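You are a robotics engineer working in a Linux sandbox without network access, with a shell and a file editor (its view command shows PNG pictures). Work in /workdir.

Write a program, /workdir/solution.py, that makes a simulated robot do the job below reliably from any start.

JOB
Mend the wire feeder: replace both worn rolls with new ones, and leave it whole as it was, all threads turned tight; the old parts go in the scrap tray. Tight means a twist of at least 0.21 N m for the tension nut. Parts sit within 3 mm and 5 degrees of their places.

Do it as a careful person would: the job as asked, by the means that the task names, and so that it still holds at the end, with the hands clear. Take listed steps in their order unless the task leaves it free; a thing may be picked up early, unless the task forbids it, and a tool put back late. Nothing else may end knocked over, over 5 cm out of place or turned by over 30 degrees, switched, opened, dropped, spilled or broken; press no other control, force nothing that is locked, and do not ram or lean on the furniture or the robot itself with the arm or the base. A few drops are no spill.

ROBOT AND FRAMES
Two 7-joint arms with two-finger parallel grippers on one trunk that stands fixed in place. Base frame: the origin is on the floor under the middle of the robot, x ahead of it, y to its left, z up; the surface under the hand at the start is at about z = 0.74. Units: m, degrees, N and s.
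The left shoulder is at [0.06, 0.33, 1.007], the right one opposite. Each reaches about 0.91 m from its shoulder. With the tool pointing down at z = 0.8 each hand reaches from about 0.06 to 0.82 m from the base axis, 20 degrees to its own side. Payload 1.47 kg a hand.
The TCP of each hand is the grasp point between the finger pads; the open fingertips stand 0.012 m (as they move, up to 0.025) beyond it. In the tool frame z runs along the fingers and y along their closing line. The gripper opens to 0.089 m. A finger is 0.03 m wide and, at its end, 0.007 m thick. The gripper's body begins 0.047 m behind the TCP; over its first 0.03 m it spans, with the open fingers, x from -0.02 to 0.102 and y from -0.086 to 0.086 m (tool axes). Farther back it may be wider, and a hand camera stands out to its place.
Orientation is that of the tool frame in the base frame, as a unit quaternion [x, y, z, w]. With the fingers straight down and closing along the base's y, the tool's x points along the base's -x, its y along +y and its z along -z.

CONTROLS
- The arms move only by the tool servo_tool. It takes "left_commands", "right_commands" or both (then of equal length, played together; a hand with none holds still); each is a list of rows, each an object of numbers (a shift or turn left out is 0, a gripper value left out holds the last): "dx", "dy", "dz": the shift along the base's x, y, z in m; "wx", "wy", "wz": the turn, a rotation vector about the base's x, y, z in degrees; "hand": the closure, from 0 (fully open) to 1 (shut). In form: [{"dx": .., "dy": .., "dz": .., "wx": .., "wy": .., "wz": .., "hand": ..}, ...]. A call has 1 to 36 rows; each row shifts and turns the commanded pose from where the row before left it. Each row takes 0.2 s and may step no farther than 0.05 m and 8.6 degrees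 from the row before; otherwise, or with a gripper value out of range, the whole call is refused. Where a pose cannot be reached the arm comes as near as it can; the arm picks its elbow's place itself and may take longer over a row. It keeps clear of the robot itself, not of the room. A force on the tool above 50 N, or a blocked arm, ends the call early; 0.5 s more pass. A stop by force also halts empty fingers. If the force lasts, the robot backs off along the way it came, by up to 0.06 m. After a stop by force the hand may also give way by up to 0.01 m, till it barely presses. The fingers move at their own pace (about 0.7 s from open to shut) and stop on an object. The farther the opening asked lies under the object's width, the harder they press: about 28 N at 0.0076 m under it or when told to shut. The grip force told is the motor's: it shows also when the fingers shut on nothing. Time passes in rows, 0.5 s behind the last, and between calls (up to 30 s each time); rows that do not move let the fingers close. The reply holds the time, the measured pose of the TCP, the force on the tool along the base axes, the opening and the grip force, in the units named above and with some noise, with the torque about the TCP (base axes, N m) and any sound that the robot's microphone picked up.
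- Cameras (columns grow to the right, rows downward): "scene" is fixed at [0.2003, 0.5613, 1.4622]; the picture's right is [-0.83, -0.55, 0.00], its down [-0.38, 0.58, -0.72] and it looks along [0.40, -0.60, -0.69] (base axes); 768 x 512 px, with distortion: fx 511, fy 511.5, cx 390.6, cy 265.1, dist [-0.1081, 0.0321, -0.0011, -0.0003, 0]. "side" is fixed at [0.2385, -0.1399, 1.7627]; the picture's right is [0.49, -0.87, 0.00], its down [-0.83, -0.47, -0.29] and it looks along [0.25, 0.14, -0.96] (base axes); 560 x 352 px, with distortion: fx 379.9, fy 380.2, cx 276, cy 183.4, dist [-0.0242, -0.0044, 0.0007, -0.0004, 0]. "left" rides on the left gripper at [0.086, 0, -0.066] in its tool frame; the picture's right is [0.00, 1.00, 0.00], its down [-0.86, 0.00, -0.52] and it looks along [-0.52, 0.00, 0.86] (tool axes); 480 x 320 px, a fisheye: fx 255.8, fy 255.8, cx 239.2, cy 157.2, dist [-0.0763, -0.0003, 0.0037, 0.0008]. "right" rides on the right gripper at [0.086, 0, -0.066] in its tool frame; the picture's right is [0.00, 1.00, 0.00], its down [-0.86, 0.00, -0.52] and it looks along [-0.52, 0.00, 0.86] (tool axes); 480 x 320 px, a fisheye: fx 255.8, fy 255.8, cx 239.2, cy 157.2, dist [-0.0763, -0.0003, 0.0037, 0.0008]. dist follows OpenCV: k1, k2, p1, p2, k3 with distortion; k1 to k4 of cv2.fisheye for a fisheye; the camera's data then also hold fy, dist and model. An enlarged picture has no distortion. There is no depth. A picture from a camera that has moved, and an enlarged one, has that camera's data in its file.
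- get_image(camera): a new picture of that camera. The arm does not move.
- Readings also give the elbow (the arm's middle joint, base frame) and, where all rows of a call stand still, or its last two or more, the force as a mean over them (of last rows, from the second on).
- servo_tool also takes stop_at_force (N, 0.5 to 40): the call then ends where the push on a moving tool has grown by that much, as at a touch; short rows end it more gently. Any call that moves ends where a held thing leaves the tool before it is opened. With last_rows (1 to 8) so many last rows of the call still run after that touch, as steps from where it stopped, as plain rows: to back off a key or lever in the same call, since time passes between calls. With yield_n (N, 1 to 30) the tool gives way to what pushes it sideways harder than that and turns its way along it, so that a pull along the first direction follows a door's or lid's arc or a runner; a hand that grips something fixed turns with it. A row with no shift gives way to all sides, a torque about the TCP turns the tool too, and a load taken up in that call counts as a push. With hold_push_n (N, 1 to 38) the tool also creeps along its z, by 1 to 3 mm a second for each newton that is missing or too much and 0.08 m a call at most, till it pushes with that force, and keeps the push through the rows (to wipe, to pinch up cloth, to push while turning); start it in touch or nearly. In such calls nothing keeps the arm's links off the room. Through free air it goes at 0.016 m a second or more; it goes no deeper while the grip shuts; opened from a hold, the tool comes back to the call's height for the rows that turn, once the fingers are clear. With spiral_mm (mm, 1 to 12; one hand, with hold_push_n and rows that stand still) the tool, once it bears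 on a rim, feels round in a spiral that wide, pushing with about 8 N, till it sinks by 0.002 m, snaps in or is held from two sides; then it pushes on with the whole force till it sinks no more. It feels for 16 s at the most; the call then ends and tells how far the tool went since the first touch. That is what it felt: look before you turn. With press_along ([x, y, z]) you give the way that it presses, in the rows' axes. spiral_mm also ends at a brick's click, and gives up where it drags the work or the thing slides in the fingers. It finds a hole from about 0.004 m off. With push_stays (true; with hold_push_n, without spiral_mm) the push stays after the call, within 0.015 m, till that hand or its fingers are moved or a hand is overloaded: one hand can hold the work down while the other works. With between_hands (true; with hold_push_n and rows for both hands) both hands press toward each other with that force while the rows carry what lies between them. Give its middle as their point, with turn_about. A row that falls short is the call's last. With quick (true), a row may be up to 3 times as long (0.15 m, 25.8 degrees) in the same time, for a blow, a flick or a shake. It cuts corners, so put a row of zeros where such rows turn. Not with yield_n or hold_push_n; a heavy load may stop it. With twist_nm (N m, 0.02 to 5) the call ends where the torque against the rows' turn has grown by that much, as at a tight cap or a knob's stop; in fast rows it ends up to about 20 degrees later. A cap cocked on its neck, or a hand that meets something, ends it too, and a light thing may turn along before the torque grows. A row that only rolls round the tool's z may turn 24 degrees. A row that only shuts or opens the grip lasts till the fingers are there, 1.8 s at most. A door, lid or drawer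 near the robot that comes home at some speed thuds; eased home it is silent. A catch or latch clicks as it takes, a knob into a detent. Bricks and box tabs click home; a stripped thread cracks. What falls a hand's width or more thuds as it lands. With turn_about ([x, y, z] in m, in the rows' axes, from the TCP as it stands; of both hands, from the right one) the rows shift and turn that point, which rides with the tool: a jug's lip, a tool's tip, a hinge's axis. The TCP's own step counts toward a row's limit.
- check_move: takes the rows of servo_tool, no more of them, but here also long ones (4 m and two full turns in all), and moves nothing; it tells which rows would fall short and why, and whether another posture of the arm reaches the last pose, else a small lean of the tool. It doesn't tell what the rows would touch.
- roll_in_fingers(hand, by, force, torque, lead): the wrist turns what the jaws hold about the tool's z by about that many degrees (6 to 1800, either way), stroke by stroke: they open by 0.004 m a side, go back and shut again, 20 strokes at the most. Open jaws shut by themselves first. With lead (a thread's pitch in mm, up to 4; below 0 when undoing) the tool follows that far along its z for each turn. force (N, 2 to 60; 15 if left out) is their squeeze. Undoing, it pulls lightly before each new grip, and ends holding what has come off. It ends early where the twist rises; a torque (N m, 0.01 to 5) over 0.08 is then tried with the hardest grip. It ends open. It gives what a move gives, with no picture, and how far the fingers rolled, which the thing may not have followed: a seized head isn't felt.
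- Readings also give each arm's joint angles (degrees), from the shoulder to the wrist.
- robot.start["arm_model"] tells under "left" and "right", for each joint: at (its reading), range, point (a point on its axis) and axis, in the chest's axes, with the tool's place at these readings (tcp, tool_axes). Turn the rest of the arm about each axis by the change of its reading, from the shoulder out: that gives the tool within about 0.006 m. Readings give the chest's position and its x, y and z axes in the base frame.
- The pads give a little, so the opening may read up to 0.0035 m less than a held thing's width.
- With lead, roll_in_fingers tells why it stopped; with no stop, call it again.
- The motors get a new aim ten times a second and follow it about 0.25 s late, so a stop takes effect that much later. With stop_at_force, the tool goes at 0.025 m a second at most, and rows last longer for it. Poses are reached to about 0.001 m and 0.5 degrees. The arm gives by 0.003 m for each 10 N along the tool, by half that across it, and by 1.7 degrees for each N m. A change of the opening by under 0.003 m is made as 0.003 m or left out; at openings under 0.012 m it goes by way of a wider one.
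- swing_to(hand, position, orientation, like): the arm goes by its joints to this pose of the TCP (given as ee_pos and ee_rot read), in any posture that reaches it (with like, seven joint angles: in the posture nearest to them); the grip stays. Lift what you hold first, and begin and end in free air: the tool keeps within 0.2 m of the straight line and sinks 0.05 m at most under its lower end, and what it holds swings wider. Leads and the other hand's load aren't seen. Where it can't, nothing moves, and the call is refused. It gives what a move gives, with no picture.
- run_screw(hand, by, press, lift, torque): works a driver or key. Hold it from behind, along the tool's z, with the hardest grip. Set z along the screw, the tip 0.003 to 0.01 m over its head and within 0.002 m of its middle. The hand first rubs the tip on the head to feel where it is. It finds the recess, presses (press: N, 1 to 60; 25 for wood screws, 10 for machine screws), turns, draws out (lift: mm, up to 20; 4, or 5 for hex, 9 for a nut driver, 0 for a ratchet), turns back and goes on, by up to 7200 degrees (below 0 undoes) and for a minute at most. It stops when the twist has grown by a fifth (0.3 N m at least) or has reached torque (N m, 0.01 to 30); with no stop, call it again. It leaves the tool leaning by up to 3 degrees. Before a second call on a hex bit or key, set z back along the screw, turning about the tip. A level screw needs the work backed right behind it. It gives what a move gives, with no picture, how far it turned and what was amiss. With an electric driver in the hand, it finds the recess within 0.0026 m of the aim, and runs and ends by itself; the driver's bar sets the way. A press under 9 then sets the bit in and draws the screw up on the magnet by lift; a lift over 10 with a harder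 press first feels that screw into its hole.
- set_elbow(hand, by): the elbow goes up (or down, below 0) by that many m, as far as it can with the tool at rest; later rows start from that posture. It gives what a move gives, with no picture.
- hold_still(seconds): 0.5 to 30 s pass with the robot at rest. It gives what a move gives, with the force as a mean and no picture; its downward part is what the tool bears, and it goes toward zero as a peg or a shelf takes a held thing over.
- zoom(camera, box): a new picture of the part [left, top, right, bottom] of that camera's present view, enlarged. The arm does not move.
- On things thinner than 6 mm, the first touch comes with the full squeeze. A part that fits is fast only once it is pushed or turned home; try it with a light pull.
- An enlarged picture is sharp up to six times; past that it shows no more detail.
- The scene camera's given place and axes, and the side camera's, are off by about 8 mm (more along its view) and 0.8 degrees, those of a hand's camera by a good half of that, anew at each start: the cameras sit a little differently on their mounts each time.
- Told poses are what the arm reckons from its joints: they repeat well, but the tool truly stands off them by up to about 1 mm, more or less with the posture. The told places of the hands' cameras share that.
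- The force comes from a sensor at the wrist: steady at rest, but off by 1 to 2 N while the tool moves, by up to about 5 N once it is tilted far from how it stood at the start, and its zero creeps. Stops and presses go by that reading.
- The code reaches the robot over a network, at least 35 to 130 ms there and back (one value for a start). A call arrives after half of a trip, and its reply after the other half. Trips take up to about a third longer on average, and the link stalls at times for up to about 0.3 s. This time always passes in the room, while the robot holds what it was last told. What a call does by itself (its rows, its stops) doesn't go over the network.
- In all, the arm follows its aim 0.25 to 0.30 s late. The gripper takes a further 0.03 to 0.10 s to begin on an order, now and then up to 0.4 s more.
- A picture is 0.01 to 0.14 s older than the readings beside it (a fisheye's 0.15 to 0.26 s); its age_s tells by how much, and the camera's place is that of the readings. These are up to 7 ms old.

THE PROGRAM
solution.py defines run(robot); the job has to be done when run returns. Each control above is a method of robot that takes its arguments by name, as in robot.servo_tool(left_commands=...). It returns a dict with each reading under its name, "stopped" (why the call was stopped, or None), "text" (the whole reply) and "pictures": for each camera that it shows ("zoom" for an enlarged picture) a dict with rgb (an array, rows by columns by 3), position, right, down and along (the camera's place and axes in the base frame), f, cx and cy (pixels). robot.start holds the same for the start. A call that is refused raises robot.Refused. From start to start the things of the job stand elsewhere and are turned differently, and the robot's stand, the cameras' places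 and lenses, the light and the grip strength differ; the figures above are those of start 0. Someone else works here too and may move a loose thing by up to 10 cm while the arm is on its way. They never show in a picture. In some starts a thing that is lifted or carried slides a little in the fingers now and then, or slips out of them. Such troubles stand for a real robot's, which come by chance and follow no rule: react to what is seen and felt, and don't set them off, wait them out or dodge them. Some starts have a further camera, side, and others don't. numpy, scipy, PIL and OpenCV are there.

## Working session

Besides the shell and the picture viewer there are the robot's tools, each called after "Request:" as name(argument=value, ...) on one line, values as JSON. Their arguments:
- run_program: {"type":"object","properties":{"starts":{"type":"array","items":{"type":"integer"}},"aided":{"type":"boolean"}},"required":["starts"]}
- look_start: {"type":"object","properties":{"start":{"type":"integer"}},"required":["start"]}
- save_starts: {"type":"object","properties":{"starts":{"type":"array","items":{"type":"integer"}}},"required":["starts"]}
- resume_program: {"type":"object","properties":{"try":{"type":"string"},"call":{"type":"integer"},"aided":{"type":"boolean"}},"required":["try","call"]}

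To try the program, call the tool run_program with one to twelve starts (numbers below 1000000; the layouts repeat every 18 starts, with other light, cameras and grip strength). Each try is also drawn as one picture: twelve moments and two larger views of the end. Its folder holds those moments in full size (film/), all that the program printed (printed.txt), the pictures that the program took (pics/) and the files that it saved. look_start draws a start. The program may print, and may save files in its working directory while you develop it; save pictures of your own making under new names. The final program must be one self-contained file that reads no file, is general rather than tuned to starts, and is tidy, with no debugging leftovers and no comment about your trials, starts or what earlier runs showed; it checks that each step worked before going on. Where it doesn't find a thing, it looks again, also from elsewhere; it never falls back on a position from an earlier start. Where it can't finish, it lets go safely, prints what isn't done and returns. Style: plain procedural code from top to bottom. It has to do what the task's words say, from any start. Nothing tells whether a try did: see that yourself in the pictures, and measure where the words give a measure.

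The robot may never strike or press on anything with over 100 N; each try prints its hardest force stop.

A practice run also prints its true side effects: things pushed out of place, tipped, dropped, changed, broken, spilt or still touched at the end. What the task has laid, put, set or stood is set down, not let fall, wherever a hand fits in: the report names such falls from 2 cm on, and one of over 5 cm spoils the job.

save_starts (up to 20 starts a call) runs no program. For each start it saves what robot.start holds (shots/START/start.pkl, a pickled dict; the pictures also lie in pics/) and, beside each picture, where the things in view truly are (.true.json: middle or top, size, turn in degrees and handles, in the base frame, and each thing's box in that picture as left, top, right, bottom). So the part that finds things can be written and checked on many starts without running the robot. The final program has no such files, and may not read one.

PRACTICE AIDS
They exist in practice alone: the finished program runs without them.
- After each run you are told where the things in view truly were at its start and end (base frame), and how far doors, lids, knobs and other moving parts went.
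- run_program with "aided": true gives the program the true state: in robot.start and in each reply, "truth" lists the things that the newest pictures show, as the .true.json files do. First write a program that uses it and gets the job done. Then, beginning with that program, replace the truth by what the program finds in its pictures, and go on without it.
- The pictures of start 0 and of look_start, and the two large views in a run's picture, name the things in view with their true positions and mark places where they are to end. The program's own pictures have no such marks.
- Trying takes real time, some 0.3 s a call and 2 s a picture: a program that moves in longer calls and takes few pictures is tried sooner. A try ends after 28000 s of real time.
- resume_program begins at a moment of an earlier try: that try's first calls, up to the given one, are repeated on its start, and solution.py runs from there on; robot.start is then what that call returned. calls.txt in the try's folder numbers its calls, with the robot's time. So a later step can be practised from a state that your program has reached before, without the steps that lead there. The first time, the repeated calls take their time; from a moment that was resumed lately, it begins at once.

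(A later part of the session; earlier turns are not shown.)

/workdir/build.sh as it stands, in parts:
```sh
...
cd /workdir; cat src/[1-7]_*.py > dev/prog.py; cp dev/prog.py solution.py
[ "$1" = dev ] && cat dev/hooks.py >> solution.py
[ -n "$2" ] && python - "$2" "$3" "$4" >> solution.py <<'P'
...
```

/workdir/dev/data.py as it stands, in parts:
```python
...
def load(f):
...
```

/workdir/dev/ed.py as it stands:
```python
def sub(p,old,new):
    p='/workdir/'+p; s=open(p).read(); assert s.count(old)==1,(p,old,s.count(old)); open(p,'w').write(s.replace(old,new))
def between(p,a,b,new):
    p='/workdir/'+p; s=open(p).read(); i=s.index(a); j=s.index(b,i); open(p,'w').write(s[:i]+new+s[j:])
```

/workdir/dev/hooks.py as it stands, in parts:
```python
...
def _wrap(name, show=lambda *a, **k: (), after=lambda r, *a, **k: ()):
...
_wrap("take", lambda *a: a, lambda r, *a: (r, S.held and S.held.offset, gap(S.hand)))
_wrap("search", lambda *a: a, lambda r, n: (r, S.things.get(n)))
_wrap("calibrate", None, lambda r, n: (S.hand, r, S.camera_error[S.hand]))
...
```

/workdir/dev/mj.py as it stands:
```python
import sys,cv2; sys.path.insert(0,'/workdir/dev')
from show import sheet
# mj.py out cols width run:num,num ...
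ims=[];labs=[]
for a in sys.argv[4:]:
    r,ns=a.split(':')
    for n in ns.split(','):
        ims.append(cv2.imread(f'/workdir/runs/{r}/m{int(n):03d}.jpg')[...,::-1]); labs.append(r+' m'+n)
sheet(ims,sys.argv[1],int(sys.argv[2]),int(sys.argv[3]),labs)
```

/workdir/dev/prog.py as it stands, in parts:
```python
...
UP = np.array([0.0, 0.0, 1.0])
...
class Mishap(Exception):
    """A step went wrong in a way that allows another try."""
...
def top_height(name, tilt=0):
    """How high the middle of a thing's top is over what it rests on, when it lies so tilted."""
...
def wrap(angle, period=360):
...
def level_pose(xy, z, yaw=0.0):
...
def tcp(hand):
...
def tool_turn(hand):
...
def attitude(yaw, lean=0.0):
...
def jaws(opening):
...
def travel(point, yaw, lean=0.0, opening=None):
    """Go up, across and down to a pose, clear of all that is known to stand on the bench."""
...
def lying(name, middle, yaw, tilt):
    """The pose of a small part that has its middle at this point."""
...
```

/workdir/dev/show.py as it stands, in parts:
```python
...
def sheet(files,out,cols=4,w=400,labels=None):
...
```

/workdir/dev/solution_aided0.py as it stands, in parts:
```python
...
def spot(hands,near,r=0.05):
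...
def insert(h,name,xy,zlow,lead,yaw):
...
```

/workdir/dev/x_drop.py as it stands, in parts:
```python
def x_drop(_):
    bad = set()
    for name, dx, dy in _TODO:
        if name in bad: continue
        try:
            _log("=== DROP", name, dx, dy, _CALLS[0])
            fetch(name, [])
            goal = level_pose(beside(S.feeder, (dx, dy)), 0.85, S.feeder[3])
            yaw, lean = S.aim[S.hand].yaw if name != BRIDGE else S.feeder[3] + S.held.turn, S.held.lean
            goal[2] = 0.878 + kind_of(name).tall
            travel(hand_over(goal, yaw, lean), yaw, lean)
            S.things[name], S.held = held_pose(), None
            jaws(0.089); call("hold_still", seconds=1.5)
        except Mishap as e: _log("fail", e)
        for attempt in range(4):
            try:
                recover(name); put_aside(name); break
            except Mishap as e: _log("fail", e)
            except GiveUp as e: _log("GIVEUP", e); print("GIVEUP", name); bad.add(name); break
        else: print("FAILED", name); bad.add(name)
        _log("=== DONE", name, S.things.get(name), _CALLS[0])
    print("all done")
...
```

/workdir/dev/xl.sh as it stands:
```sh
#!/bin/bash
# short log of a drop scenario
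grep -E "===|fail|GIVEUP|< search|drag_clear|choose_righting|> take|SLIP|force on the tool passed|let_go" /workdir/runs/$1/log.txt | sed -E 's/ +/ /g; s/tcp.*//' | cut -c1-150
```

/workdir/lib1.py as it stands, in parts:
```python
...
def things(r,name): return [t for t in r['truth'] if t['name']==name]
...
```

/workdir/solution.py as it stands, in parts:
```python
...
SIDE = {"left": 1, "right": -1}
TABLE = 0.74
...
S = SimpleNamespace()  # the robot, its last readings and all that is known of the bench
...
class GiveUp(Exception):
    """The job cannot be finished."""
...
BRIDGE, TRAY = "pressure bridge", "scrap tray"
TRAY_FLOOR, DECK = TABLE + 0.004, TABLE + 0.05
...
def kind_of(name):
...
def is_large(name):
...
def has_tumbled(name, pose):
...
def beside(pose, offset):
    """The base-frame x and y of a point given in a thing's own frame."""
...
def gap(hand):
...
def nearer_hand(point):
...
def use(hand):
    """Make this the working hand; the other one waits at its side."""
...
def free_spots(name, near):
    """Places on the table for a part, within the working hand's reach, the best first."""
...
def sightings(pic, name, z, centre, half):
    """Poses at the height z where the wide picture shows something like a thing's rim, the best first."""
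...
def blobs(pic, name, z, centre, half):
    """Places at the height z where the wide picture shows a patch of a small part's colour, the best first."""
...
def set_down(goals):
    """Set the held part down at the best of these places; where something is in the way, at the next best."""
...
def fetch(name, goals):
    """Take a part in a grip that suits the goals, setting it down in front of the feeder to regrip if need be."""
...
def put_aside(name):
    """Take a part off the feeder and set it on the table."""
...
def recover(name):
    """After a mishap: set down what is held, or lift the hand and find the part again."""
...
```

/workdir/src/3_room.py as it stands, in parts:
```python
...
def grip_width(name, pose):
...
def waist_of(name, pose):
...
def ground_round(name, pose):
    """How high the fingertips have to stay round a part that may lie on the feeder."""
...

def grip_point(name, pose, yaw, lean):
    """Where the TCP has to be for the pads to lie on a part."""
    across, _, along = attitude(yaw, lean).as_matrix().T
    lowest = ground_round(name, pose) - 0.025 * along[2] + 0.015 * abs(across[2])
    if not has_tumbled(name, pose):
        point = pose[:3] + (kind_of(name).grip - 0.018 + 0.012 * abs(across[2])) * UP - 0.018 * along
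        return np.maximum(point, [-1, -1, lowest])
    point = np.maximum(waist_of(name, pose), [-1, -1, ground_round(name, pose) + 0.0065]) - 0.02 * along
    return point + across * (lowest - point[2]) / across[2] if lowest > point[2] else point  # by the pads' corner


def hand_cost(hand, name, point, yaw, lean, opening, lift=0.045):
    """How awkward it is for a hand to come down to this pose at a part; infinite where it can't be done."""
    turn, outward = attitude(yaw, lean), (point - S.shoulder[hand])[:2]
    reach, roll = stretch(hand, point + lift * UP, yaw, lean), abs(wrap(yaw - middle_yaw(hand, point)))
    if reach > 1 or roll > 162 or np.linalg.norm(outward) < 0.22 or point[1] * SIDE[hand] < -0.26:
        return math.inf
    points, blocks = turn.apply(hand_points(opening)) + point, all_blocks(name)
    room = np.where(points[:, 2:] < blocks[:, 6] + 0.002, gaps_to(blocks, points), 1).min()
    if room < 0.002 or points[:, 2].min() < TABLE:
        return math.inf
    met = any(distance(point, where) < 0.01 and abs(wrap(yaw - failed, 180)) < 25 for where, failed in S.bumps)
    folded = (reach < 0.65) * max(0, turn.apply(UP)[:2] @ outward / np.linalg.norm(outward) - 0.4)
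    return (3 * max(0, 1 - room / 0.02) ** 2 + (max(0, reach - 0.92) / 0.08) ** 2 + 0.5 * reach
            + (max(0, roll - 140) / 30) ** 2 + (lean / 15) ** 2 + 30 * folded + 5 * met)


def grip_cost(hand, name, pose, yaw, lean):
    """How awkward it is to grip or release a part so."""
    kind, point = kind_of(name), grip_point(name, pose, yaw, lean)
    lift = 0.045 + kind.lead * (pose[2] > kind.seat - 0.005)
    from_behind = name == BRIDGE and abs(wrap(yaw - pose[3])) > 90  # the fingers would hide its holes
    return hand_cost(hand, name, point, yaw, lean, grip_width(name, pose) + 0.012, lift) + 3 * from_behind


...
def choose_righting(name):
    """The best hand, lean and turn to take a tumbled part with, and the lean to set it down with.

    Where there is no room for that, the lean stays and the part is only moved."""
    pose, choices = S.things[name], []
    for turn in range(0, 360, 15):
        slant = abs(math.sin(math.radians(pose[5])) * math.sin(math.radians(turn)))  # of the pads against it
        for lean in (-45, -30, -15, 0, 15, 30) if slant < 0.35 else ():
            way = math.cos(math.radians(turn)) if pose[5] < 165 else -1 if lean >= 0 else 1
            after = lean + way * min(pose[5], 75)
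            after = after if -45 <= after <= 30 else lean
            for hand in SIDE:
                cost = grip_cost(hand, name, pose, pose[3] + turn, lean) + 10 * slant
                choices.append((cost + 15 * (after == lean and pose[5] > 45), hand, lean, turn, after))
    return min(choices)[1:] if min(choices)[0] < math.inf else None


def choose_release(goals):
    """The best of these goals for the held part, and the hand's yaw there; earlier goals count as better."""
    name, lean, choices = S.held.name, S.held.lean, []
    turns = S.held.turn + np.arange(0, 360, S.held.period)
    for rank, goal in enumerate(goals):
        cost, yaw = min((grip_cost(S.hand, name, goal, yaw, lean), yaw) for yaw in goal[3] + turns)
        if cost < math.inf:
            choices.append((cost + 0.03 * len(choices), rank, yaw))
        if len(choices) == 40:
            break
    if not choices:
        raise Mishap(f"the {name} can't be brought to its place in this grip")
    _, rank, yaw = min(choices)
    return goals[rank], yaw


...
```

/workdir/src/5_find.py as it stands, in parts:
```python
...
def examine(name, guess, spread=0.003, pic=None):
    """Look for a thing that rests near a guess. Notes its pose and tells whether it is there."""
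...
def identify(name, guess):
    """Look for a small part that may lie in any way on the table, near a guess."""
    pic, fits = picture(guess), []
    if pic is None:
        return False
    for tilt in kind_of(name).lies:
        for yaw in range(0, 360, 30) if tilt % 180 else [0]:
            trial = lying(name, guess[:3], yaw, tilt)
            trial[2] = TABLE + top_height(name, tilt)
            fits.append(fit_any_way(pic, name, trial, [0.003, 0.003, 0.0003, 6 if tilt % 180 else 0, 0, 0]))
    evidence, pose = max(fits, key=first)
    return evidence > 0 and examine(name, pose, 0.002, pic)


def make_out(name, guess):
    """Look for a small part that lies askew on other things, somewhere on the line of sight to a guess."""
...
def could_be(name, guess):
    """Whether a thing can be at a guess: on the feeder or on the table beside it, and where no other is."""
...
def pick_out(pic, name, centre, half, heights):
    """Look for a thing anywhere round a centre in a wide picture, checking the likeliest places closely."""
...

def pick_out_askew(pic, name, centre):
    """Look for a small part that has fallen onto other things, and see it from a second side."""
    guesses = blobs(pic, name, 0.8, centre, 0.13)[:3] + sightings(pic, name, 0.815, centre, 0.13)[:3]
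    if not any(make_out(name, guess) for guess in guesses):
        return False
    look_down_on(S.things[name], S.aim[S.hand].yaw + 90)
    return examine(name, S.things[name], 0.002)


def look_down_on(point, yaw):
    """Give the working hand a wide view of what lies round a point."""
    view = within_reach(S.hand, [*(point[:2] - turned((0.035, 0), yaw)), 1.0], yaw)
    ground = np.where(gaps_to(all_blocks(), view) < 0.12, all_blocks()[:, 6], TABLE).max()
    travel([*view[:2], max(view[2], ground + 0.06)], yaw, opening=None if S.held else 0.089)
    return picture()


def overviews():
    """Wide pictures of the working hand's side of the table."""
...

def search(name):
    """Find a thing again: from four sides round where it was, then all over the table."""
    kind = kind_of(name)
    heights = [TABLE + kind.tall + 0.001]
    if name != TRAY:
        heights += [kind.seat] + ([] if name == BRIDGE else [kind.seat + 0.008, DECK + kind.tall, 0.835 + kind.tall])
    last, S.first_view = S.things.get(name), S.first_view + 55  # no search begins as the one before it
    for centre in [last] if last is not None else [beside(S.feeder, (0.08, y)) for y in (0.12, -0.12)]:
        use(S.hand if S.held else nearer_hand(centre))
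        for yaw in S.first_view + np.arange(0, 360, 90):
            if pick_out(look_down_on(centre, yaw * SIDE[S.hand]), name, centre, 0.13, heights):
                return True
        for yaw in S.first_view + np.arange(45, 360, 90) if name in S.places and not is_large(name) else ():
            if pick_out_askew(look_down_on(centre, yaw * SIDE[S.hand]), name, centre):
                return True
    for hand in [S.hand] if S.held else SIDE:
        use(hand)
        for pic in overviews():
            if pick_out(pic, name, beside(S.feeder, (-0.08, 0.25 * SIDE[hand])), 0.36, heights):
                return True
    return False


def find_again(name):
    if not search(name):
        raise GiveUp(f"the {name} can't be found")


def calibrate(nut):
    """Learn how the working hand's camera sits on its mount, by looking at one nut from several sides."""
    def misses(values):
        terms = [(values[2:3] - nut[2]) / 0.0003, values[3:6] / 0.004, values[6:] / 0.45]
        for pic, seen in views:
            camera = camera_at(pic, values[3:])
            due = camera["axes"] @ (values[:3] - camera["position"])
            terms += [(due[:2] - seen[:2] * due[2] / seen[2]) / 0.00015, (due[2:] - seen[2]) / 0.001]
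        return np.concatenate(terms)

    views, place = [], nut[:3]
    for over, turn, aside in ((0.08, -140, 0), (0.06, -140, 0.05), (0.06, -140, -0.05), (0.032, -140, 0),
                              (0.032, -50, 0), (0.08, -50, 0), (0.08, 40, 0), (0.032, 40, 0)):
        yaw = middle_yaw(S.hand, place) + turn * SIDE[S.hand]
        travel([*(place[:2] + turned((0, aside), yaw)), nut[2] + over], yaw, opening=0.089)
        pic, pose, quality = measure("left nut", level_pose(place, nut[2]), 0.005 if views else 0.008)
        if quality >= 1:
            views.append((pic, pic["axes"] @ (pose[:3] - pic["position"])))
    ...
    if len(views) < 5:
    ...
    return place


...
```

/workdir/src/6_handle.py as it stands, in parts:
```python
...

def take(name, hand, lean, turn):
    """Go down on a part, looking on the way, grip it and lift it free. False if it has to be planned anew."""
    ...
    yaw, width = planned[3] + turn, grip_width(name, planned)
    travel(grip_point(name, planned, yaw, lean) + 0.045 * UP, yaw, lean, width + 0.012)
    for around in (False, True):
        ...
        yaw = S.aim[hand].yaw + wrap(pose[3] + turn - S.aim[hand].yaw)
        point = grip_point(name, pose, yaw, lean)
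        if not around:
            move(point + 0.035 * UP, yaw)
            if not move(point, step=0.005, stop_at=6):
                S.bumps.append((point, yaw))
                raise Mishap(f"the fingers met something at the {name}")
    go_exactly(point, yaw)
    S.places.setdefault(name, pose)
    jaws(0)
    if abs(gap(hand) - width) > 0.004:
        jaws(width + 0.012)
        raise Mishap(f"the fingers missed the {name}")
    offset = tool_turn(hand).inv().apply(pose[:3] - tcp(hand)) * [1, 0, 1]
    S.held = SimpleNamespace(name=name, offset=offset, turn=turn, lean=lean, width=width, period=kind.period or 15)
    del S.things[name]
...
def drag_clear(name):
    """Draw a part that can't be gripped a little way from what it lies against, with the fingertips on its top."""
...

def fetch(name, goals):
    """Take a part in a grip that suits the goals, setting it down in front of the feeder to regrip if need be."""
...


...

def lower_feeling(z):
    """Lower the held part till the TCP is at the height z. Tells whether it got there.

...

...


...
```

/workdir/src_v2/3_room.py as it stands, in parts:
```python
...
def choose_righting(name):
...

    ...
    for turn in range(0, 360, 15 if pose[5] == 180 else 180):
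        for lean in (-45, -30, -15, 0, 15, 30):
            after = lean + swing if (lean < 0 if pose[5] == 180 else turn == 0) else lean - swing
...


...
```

```bash
cd /workdir && awk '$1>=1654 && $1<=1730' runs/037_start203/log.txt | grep -v " q0\.\|drift" | cut -c1-170 | head -24; g(){ awk -v t=$1 '$1==t' runs/037_start203/log.txt | grep " q[12]" | grep -o " m[0-9]*" | tail -1 | tr -d ' m' | sed 's/^0*//'; }; python dev/mj.py /tmp/a.png 4 400 037_start203:$(g 674),$(g 995),$(g 1117),$(g 1221),$(g 1654),$(g 1729),$(g 2185),$(g 1275)
```

```text
1654   p118 identify [0.7268 0.0631 0.752  0.     0.     0.    ]
1654   m217 left cap q1.72 [  0.7193   0.0687   0.7479 141.5135   0.     108.    ] d [ 0.  -0.  -0.  -0.5  0.   0. ]
1654 < search True [  0.7193   0.0687   0.7479 141.5135   0.     108.    ]
1654 < choose_righting None [  0.7193   0.0687   0.7479 141.5135   0.     108.    ]
1654 > drag_clear left cap [  0.7193   0.0687   0.7479 141.5135   0.     108.    ]
1680   call 1316 stopped in row 14 (left hand): the force on the tool changed [] [0.7253 0.0684 0.7887] [0.7 0.  0.8]
1686 > search left cap
1692   p119 look_down_on None
1692   p120 identify [0.7253 0.0627 0.752  0.     0.     0.    ]
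1692   m218 left cap q2.34 [  0.7194   0.0682   0.7479 142.902    0.     108.    ] d [ 0.  -0.  -0.  -0.3  0.   0. ]
1692 < search True [  0.7194   0.0682   0.7479 142.902    0.     108.    ]
1692 < choose_righting None [  0.7194   0.0682   0.7479 142.902    0.     108.    ]
1692 > drag_clear left cap [  0.7194   0.0682   0.7479 142.902    0.     108.    ]
1703   call 1331 stopped in row 13 (left hand): the force on the tool changed [] [0.7256 0.0685 0.789 ] [0.6 0.4 0.8]
1708 > search left cap
1729   p121 look_down_on None
1729   p122 identify [0.7269 0.0637 0.752  0.     0.     0.    ]
1729   m219 left cap q1.92 [  0.72     0.0692   0.7479 142.5737   0.     108.    ] d [ 0.   0.  -0.  -0.2  0.   0. ]
1729 < search True [  0.72     0.0692   0.7479 142.5737   0.     108.    ]
1729 < choose_righting None [  0.72     0.0692   0.7479 142.5737   0.     108.    ]
1729 > drag_clear left cap [  0.72     0.0692   0.7479 142.5737   0.     108.    ]
```

View /tmp/a.png

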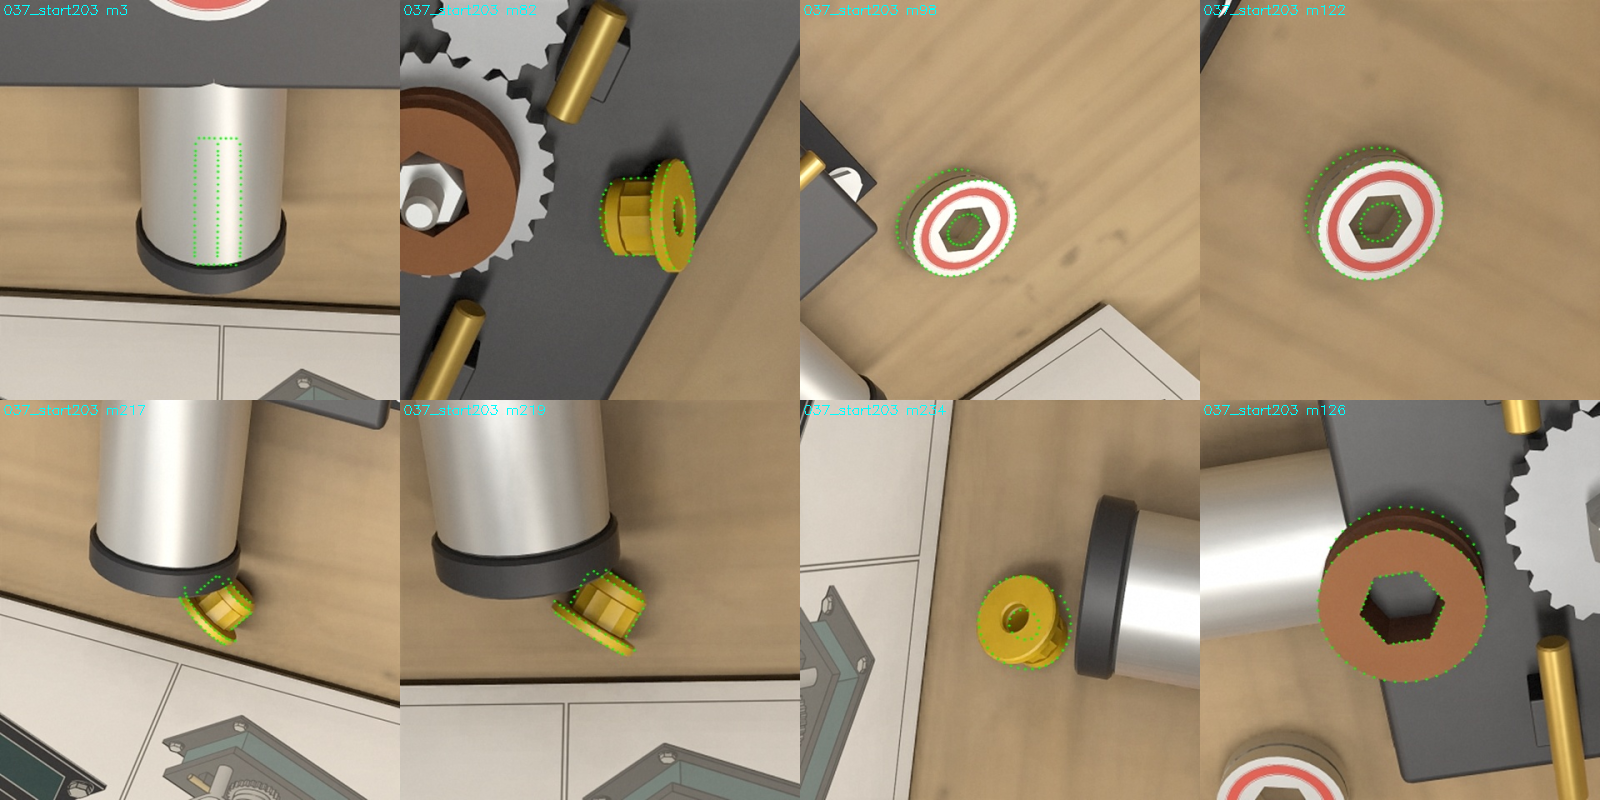

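```bash
cd /workdir && python - <<'E'
import sys; sys.path.insert(0,'dev')
from ed import *
sub('src/5_find.py','return evidence > 0 and examine(name, pose, 0.002, pic)','return evidence > 0 and could_be(name, pose) and examine(name, pose, 0.002, pic)')
between('src/5_find.py','def pick_out_askew','def look_down_on','''def pick_out_askew(pic, name, centre):
    """Look for a small part that has fallen onto other things."""
    guesses = blobs(pic, name, 0.8, centre, 0.13)[:3] + sightings(pic, name, 0.815, centre, 0.13)[:3]
    return any(make_out(name, guess) for guess in guesses)


''')
between('src/5_find.py','def search','def calibrate','''def search(name):
    """Look for a thing from four sides round where it was, then all over the table; yields after each look."""
    kind = kind_of(name)
    heights = [TABLE + kind.tall + 0.001]
    if name != TRAY:
        heights += [kind.seat] + ([] if name == BRIDGE else [kind.seat + 0.008, DECK + kind.tall])
    last, S.first_view = S.things.get(name), S.first_view + 55  # no search begins as the one before it
    for centre in [last] if last is not None else [beside(S.feeder, (0.08, y)) for y in (0.12, -0.12)]:
        use(S.hand if S.held else nearer_hand(centre))
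        for yaw in S.first_view + np.arange(0, 360, 90):
            yield pick_out(look_down_on(centre, yaw * SIDE[S.hand]), name, centre, 0.13, heights)
        for yaw in S.first_view + np.arange(45, 360, 90) if name in S.places and not is_large(name) else ():
            yield pick_out_askew(look_down_on(centre, yaw * SIDE[S.hand]), name, centre)
    for hand in [S.hand] if S.held else SIDE:
        use(hand)
        for pic in overviews():
            yield pick_out(pic, name, beside(S.feeder, (-0.08, 0.25 * SIDE[hand])), 0.36, heights)


def find_again(name):
    """Search for a thing till what is found looks the same from a second side."""
    for found in search(name):
        for turn in (90, 180) if found else ():
            look_down_on(S.things[name], S.aim[S.hand].yaw + turn)
            if examine(name, S.things[name]):
                return
    raise GiveUp(f"the {name} can't be found")


''')
sub('src/3_room.py','''        for lean in (-45, -30, -15, 0, 15, 30) if slant < 0.35 else ():''','''        for lean in (-45, -30, -15, 0, 15, 30):''')
sub('src/3_room.py','''after = after if -45 <= after <= 30 else lean''','''after = after if -45 <= after <= 30 and slant < 0.35 else lean''')
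sub('src/6_handle.py','''    if abs(gap(hand) - width) > 0.004:''','''    if not (0.01 if has_tumbled(name, pose) else width - 0.004) < gap(hand) < width + 0.004:''')
sub('src/6_handle.py','''    S.held = SimpleNamespace(name=name, offset=offset, turn=turn, lean=lean, width=width, period=kind.period or 15)''','''    S.held = SimpleNamespace(name=name, offset=offset, turn=turn, lean=lean, width=gap(hand), period=kind.period or 15)''')
sub('dev/hooks.py','''_wrap("search", lambda *a: a, lambda r, n: (r, S.things.get(n)))''','''_wrap("find_again", lambda *a: a, lambda r, n: ("< search", S.things.get(n)))''')
E
sed -i 's/"> search"/"> find_again"/; s/'"'"'> search'"'"'/'"'"'> find_again'"'"'/' dev/t18.py
cat > /tmp/todo.py <<'E'
_TODO = [(BRIDGE, 0, 0), (BRIDGE, 0.002, 0.002), (BRIDGE, -0.003, 0.006), (BRIDGE, -0.02, 0.04), (BRIDGE, -0.04, 0.09), (BRIDGE, -0.05, 0.02)]
E
./build.sh dev 033_start203 351 1; cat dev/x_drop.py /tmp/todo.py >> solution.py
```

```text
1554 solution.py
```

Request:
resume_program(try="033_start203", call=351)

```text
start 203: the program ran to its end; ended at 732 s after 183 calls; force stops 0; side effects: none; picture: runs/038_start203/film.png
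truly, at the start (base frame, m): new roll middle [0.522, 0.265, 0.747], turned -171.0 degrees; new roll middle [0.674, 0.135, 0.747], turned -163.0 degrees; pressure bridge middle [0.581, 0.0, 0.821], turned -90.0 degrees; roll cap middle [0.565, 0.04, 0.817], turned -90.0 degrees; roll cap middle [0.565, -0.04, 0.817], turned -90.0 degrees; tension nut middle [0.557, 0.092, 0.844], turned -90.0 degrees; tension nut middle [0.557, -0.092, 0.844], turned -90.0 degrees; worn roll middle [0.565, 0.04, 0.801], turned -90.0 degrees; worn roll middle [0.565, -0.04, 0.801], turned -90.0 degrees; scrap top [0.546, -0.282, 0.744], turned -65.0 degrees; scrap tray middle [0.546, -0.282, 0.757], turned -65.0 degrees
truly, at the end (base frame, m): new roll middle [0.522, 0.265, 0.747], turned -171.0 degrees; new roll middle [0.674, 0.135, 0.747], turned -163.0 degrees; pressure bridge middle [0.739, -0.012, 0.774], turned -94.0 degrees; roll cap middle [0.565, 0.04, 0.817], turned -90.0 degrees; roll cap middle [0.565, -0.04, 0.817], turned -90.0 degrees; tension nut middle [0.441, 0.1, 0.749], turned -157.0 degrees; tension nut middle [0.441, -0.099, 0.749], turned 89.0 degrees; worn roll middle [0.565, 0.04, 0.801], turned -90.0 degrees; worn roll middle [0.565, -0.04, 0.801], turned -90.0 degrees; scrap top [0.546, -0.282, 0.744], turned -65.0 degrees; scrap tray middle [0.546, -0.282, 0.757], turned -65.0 degrees
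GIVEUP pressure bridge
all done
```

```bash
cd /workdir && dev/xl.sh 038_start203 | grep -v "> take\|let_go"
```

```text
478 > persist ===== x_drop x call 351
478 === DROP pressure bridge 0 0 351
539 < find_again < search [ 0.5813 0.0008 0.835 0.0544 -0.0296 -0.5365]
581 SLIP 425 [0.3446 0.4367 0.9568] 0.0033
581 fail the pressure bridge slipped out of the fingers
608 < find_again < search [ 0.3536 0.4215 0.789 -17.0617 0.1516 0.2725]
608 === DONE pressure bridge [ 0.3536 0.4215 0.789 -17.0617 0.1516 0.2725] 446
608 === DROP pressure bridge 0.002 0.002 446
732 GIVEUP the pressure bridge can't be found
732 === DONE pressure bridge [0.5836 0.0025 0.9271 0.0001 0. 0. ] 534
```

```bash
cd /workdir && ls runs/038_start203/p*.jpg | tail -5; python - <<'E'
import sys,glob,cv2; sys.path.insert(0,'/workdir/dev')
from show import sheet
fs=sorted(glob.glob('/workdir/runs/038_start203/p*.jpg'))[-4:]
sheet([cv2.imread(f)[...,::-1] for f in fs],'/tmp/a.png',2,640)
E
```

```text
runs/038_start203/p004.jpg
runs/038_start203/p005.jpg
runs/038_start203/p006.jpg
runs/038_start203/p007.jpg
runs/038_start203/p008.jpg
```

View /tmp/a.png

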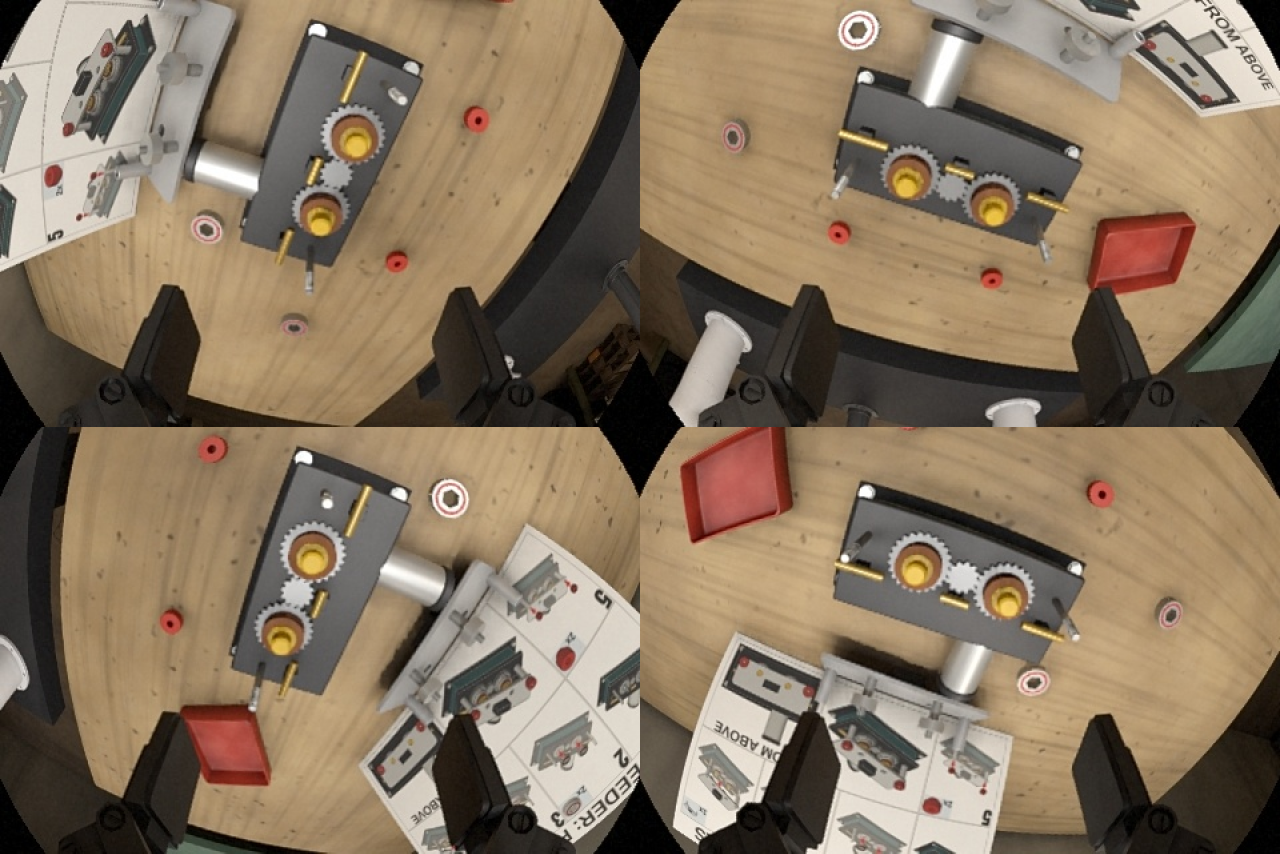

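```bash
cd /workdir && grep "===== scrap left\|===== fit_cap left" runs/033_start204/log.txt runs/033_start206/log.txt runs/033_start208/log.txt| head; cat > /tmp/todo.py <<'E'
_TODO = [("left worn roll", -0.0145, 0.04), ("right worn roll", -0.016, -0.042), ("left worn roll", -0.019, 0.041), ("right worn roll", -0.013, -0.038), ("left worn roll", -0.016, 0.035), ("right worn roll", -0.011, -0.04), ("left worn roll", -0.014, 0.044), ("right worn roll", -0.02, -0.044), ("left new roll", -0.012, 0.04), ("right new roll", -0.016, -0.045), ("left new roll", -0.02, 0.037), ("right new roll", -0.013, -0.037)]
E
python - <<'E'
import sys; sys.path.insert(0,'/workdir/dev')
from ed import *
sub('dev/x_drop.py','recover(name); put_aside(name); break','recover(name); fetch(name, []); set_down(free_spots(name, S.feeder - [.2, 0, 0, 0, 0, 0])); break')
E
C=$(grep "===== scrap left" runs/033_start204/log.txt | head -1 | awk '{print $NF}'); echo $C; ./build.sh dev 033_start204 $C 1; cat dev/x_drop.py /tmp/todo.py >> solution.py
```

```text
runs/033_start204/log.txt:611 > persist ===== scrap left worn roll call 437
runs/033_start204/log.txt:880 > persist ===== fit_cap left cap call 621
runs/033_start204/log.txt:1428 > persist ===== scrap left worn roll call 1027
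runs/033_start206/log.txt:601 > persist ===== scrap left worn roll call 461
runs/033_start206/log.txt:895 > persist ===== fit_cap left cap call 664
runs/033_start206/log.txt:1387 > persist ===== scrap left worn roll call 1021
runs/033_start208/log.txt:600 > persist ===== scrap left worn roll call 441
runs/033_start208/log.txt:877 > persist ===== fit_cap left cap call 620
runs/033_start208/log.txt:1365 > persist ===== scrap left worn roll call 973
437
1554 solution.py
```

Request:
resume_program(try="033_start204", call=437)

```text
start 204: the program ran to its end; ended at 2523 s after 1449 calls; force stops 0; side effects: wf worn0 on the floor; wf worn0 was dropped, not set down; picture: runs/039_start204/film.png
truly, at the start (base frame, m): new roll middle [0.546, -0.096, 0.747], turned -6.0 degrees; new roll middle [0.597, 0.15, 0.747], turned -35.0 degrees; pressure bridge middle [0.681, 0.0, 0.821], turned -90.0 degrees; roll cap middle [0.665, 0.04, 0.817], turned -90.0 degrees; roll cap middle [0.665, -0.04, 0.817], turned -90.0 degrees; tension nut middle [0.657, 0.092, 0.844], turned -90.0 degrees; tension nut middle [0.657, -0.092, 0.844], turned -90.0 degrees; worn roll middle [0.665, 0.04, 0.801], turned -90.0 degrees; worn roll middle [0.665, -0.04, 0.801], turned -90.0 degrees; scrap top [0.774, -0.271, 0.744], turned -69.0 degrees
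truly, at the end (base frame, m): new roll middle [0.459, 0.138, 0.747], turned 150.0 degrees; new roll middle [0.54, -0.081, 0.747], turned 30.0 degrees; pressure bridge middle [0.482, -0.38, 0.775], turned -115.0 degrees; roll cap middle [0.491, -0.017, 0.748], turned 0.0 degrees; roll cap middle [0.461, -0.042, 0.748], turned -90.0 degrees; tension nut middle [0.54, 0.079, 0.749], turned -53.0 degrees; tension nut middle [0.621, -0.2, 0.749], turned 93.0 degrees; worn roll middle [0.461, 0.04, 0.747], turned -151.0 degrees; scrap top [0.774, -0.271, 0.744], turned -69.0 degrees; scrap tray middle [0.774, -0.271, 0.757], turned -69.0 degrees; leaflet middle [0.921, 0.067, 0.873], turned -99.0 degrees
GIVEUP left worn roll
all done
```

```bash
cd /workdir && dev/xl.sh 039_start204 | grep -v "> take\|let_go\|DONE" | sed 's/< find_again < //'
```

```text
611 > persist ===== x_drop x call 437
611 === DROP left worn roll -0.0145 0.04 437
671 search [0.6653 0.0402 0.808 0.2467 0. 0. ]
714 === DROP right worn roll -0.016 -0.042 515
848 search [ 0.651 -0.0562 0.8183 233.5851 0. 53.1183]
848 < choose_righting ('right', 15, 180, np.float64(-38.118293776416174)) [ 0.651 -0.0562 0.8183 233.5851 0. 53.1183]
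905 search [ 0.4612 -0.1206 0.754 10.2794 0. 0. ]
941 === DROP left worn roll -0.019 0.041 707
1136 GIVEUP the left worn roll can't be found
1136 === DROP right worn roll -0.013 -0.038 919
1191 search [ 0.7135 -0.0308 0.8004 -20.6494 0. 0. ]
1228 === DROP right worn roll -0.011 -0.04 984
1286 search [ 0.7594 -0.0992 0.754 -10.9225 0. 0. ]
1286 > drag_clear right worn roll [ 0.7594 -0.0992 0.754 -10.9225 0. 0. ]
1331 search [ 0.7596 -0.1008 0.754 -9.116 0. 0. ]
1331 > drag_clear right worn roll [ 0.7596 -0.1008 0.754 -9.116 0. 0. ]
1381 search [ 0.7597 -0.1016 0.754 -7.4484 0. 0. ]
1381 > drag_clear right worn roll [ 0.7597 -0.1016 0.754 -7.4484 0. 0. ]
1425 search [ 0.7596 -0.1031 0.754 -5.5204 0. 0. ]
1425 > drag_clear right worn roll [ 0.7596 -0.1031 0.754 -5.5204 0. 0. ]
1463 search [ 0.7598 -0.1042 0.754 -4.1608 0. 0. ]
1463 > drag_clear right worn roll [ 0.7598 -0.1042 0.754 -4.1608 0. 0. ]
1497 search [ 0.7596 -0.1055 0.754 -2.4041 0. 0. ]
1497 > drag_clear right worn roll [ 0.7596 -0.1055 0.754 -2.4041 0. 0. ]
1553 search [ 0.7621 -0.1109 0.754 0.2752 0. 0. ]
1553 > drag_clear right worn roll [ 0.7621 -0.1109 0.754 0.2752 0. 0. ]
1586 search [ 0.7656 -0.1173 0.754 1.5544 0. 0. ]
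1586 > drag_clear right worn roll [ 0.7656 -0.1173 0.754 1.5544 0. 0. ]
1637 search [ 0.7691 -0.124 0.754 3.4774 0. 0. ]
1637 fail the right worn roll can't be gripped as it is needed
1667 search [ 0.7691 -0.1241 0.754 3.751 0. 0. ]
1667 > drag_clear right worn roll [ 0.7691 -0.1241 0.754 3.751 0. 0. ]
1706 search [ 0.7743 -0.1333 0.754 5.2349 0. 0. ]
1768 === DROP right worn roll -0.02 -0.044 1366
1813 search [ 0.4991 -0.1038 0.754 0.9703 0. 0. ]
1848 === DROP left new roll -0.012 0.04 1433
1914 search [ 0.5584 -0.0448 0.754 -23.9052 0. 0. ]
1961 === DROP right new roll -0.016 -0.045 1517
2031 search [ 0.5527 0.009 0.754 17.1243 0. 0. ]
2069 === DROP left new roll -0.02 0.037 1592
2144 search [ 0.558 0.0229 0.754 26.3557 0. 0. ]
2182 === DROP right new roll -0.013 -0.037 1673
2250 search [ 0.5985 0.0262 0.758 -7.9125 0. 0. ]
2274 fail the right new roll isn't where it was
2306 search [ 0.5976 0.0271 0.754 -9.4199 0. 0. ]
2306 > drag_clear right new roll [ 0.5976 0.0271 0.754 -9.4199 0. 0. ]
2359 search [ 0.5955 0.0271 0.754 -9.5864 0. 0. ]
2359 > drag_clear right new roll [ 0.5955 0.0271 0.754 -9.5864 0. 0. ]
2414 search [ 0.5963 0.0276 0.754 -9.9872 0. 0. ]
2414 > drag_clear right new roll [ 0.5963 0.0276 0.754 -9.9872 0. 0. ]
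2468 search [ 0.5833 0.0312 0.754 -9.8012 0. 0. ]
```

```bash
cd /workdir && python - <<'E'
import sys; sys.path.insert(0,'dev')
from ed import *
between('src/3_room.py','def grip_point','def hand_cost','''def grip_point(name, pose, yaw, lean, shift=0.0):
    """Where the TCP has to be for the pads to lie on a part, with their middle so far beside it."""
    across, _, along = attitude(yaw, lean).as_matrix().T
    ground, shift = ground_round(name, pose), shift * across * [1, 1, 0]
    lowest = ground - 0.025 * along[2] + 0.015 * abs(across[2])
    if not has_tumbled(name, pose):
        point = pose[:3] + (kind_of(name).grip - 0.018 + 0.012 * abs(across[2])) * UP - 0.018 * along
        return np.maximum(point + shift, [-1, -1, lowest])
    point = np.maximum(waist_of(name, pose), [-1, -1, ground + 0.0065]) - 0.02 * along + shift
    return point + across * (lowest - point[2]) / across[2] if lowest > point[2] else point  # by the pads' corner


''')
between('src/3_room.py','def grip_cost','def choose_release','''def slant(pose, yaw):
    """The sine of the angle by which a tilted part's sides are out of line with the pads."""
    return abs(math.sin(math.radians(pose[5])) * math.sin(math.radians(yaw - pose[3])))


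def grip_cost(hand, name, pose, yaw, lean, shift=0.0):
    """How awkward it is to grip or release a part so."""
    kind, point = kind_of(name), grip_point(name, pose, yaw, lean, shift)
    lift = 0.045 + kind.lead * (pose[2] > kind.seat - 0.005)
    from_behind = name == BRIDGE and abs(wrap(yaw - pose[3])) > 90  # the fingers would hide its holes
    return (hand_cost(hand, name, point, yaw, lean, grip_width(name, pose) + 0.012, lift)
            + 3 * from_behind + 6 * slant(pose, yaw))


def grip_turns(name):
    """The yaws of the hand against the part that give a good grip."""
    return range(0, 360, 180 if name == BRIDGE else 15)


def choose_grip(name, goals, shift=0.0):
    """The best hand, lean and turn to take a part with, so that it can be set at one of the goals."""
    period, pose = kind_of(name).period or 15, S.things[name]
    best, choice = math.inf, None
    for lean in (0, 10, -10, 20, -20, 30, -30):
        for hand in SIDE:
            taking = {turn: grip_cost(hand, name, pose, pose[3] + turn, lean, shift) for turn in grip_turns(name)}
            if min(taking.values()) >= best:
                continue
            setting = {turn: min((grip_cost(hand, name, goal, goal[3] + turn, lean) for goal in goals), default=0)
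                       for turn in grip_turns(name)}
            for turn, cost in taking.items():
                cost += min(setting[other] for other in setting if (other - turn) % period == 0)
                cost += 0.2 * (hand != S.hand)
                if cost < best:
                    best, choice = cost, (hand, lean, turn, shift)
    return choice


def choose_righting(name):
    """The best hand, lean and turn to take a tumbled part with, and the lean that then sets it upright."""
    pose, best, choice = S.things[name], math.inf, None
    for turn in grip_turns(name):
        for lean in (-45, -30, -15, 0, 15, 30):
            way = math.cos(math.radians(turn)) if pose[5] < 165 else -1 if lean >= 0 else 1
            after = lean + way * min(pose[5], 75)
            for hand in SIDE if -45 <= after <= 30 and slant(pose, pose[3] + turn) < 0.35 else ():
                cost = grip_cost(hand, name, pose, pose[3] + turn, lean)
                if cost < best:
                    best, choice = cost, (hand, lean, turn, after)
    return choice


''')
sub('src/6_handle.py','def take(name, hand, lean, turn):','def take(name, hand, lean, turn, shift=0.0):')
sub('src/6_handle.py','travel(grip_point(name, planned, yaw, lean) +','travel(grip_point(name, planned, yaw, lean, shift) +')
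sub('src/6_handle.py','point = grip_point(name, pose, yaw, lean)\n','point = grip_point(name, pose, yaw, lean, shift)\n')
sub('src/6_handle.py','''        jaws(width + 0.012)
        raise Mishap(f"the fingers missed the {name}")
    offset = tool_turn(hand).inv().apply(pose[:3] - tcp(hand)) * [1, 0, 1]
''','''        S.bumps.append((point, yaw))
        raise Mishap(f"the fingers missed the {name}")
    offset = 0.02 * UP if has_tumbled(name, pose) else tool_turn(hand).inv().apply(pose[:3] - tcp(hand)) * [1, 0, 1]
''')
between('src/6_handle.py','def fetch','def lower_feeling','''def move_clear(name):
    """Bring a part to the open table in front of the feeder, where both hands can get at it."""
    grip = choose_grip(name, []) or choose_grip(name, [], 0.009) or choose_grip(name, [], -0.009)
    tumbled = has_tumbled(name, S.things[name])
    if grip is None:
        drag_clear(name)
    elif take(name, *grip):
        set_down(free_spots(name, np.array([S.feeder[0] - 0.16, 0])))
        if tumbled:
            find_again(name)


def stand_up(name):
    """Bring a tumbled part upright: grip it across its axis and set it down with the hand leaning the other way."""
    for _ in range(12):
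        if not has_tumbled(name, S.things[name]):
            return
        choice = choose_righting(name)
        if choice is None:
            move_clear(name)
        elif take(name, *choice[:3]):
            S.held.lean = choice[3]
            set_down(free_spots(name, np.array([S.feeder[0] - 0.18, tcp(S.hand)[1]])))
            find_again(name)
    raise Mishap(f"the {name} can't be set upright")


def fetch(name, goals):
    """Take a part in a grip that suits the goals, moving it to a better place first if need be."""
    for _ in range(12):
        stand_up(name)
        grip = choose_grip(name, goals)
        if grip is None:
            move_clear(name)
        elif take(name, *grip):
            return
    raise Mishap(f"the {name} can't be gripped as it is needed")


''')
E
./build.sh dev; cd dev; cat > t25.py <<'E'
from off import *
import math,collections
# righting feasibility at the open spots; edge grips at walls
for r in ('033_start204','033_start206','033_start209'):
    fs=sorted(glob.glob(f'/workdir/runs/{r}/s????.pkl')); st,k=pickle.load(open(fs[7],'rb')); vars(S).update(st); F=S.feeder
    for name,tilt in (('left cap',108),('left nut',47),('left worn roll',90)):
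        keep=S.things.pop(name); line=''
        for h in SIDE:
            S.hand=h; spot=free_spots(name,np.array([F[0]-.16,0]))[0]; line+=str(spot[:2])
            for yaw in range(0,360,30):
                p=lying(name,spot[:3],yaw,tilt); p[2]=TABLE+top_height(name,tilt); S.things[name]=p; c=choose_righting(name)
                line+='-' if c is None else '%d'%min(9,grip_cost(c[0],name,p,yaw+c[2],c[1])/3)
        print(r[-3:],name,line); S.things[name]=keep
    for name in('left worn roll','left cap'):
        keep=S.things.pop(name); line=''; h=kind_of(name).half[0]-.002
        for xy in [(-.066-h,y) for y in(-.1,-.03,.04,.1)]+[(.062+h,y) for y in(-.1,-.03,.1)]+[(x,s*(.126+h)) for x in(-.03,.03) for s in(1,-1)]+[(.115+h,.04),(.09,.062+h),(.09,.018-h)]:
            S.things[name]=level_pose(beside(F,xy),TABLE+kind_of(name).tall)
            line+='0' if choose_grip(name,[]) else 's' if choose_grip(name,[],.009) or choose_grip(name,[],-.009) else '-'
        print(r[-3:],name,line); S.things[name]=keep
E
time python t25.py
```

```text
1562 solution.py
204 left cap [ 0.54 -0.  ]--11111112--[ 0.54 -0.  ]--11111112--
204 left nut [0.48 0.06]000000000000[0.48 0.06]000000000000
204 left worn roll [0.46 0.04]111111111111[0.46 0.04]111111111111
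204 left worn roll 000-----000---
204 left cap ssss--sssss---
206 left cap [0.31 0.  ]111111111111[0.31 0.  ]111111111111
206 left nut [0.37 0.  ]100000000001[0.37 0.  ]100000000001
206 left worn roll [0.31 0.  ]111111111111[0.31 0.  ]111111111111
206 left worn roll 0000ss-0s0-0--
206 left cap ssssssss-s-sss
209 left cap [0.39 0.07]--11111113--[0.39 0.07]--11111113--
209 left nut [0.31 0.09]000000000000[0.31 0.09]000000000000
209 left worn roll [0.31 0.09]111111111111[0.31 0.09]111111111111
209 left worn roll 00000--0000---
209 left cap ssssss-ssss---
real	0m16.008s
user	0m16.023s
sys	0m0.084s
```

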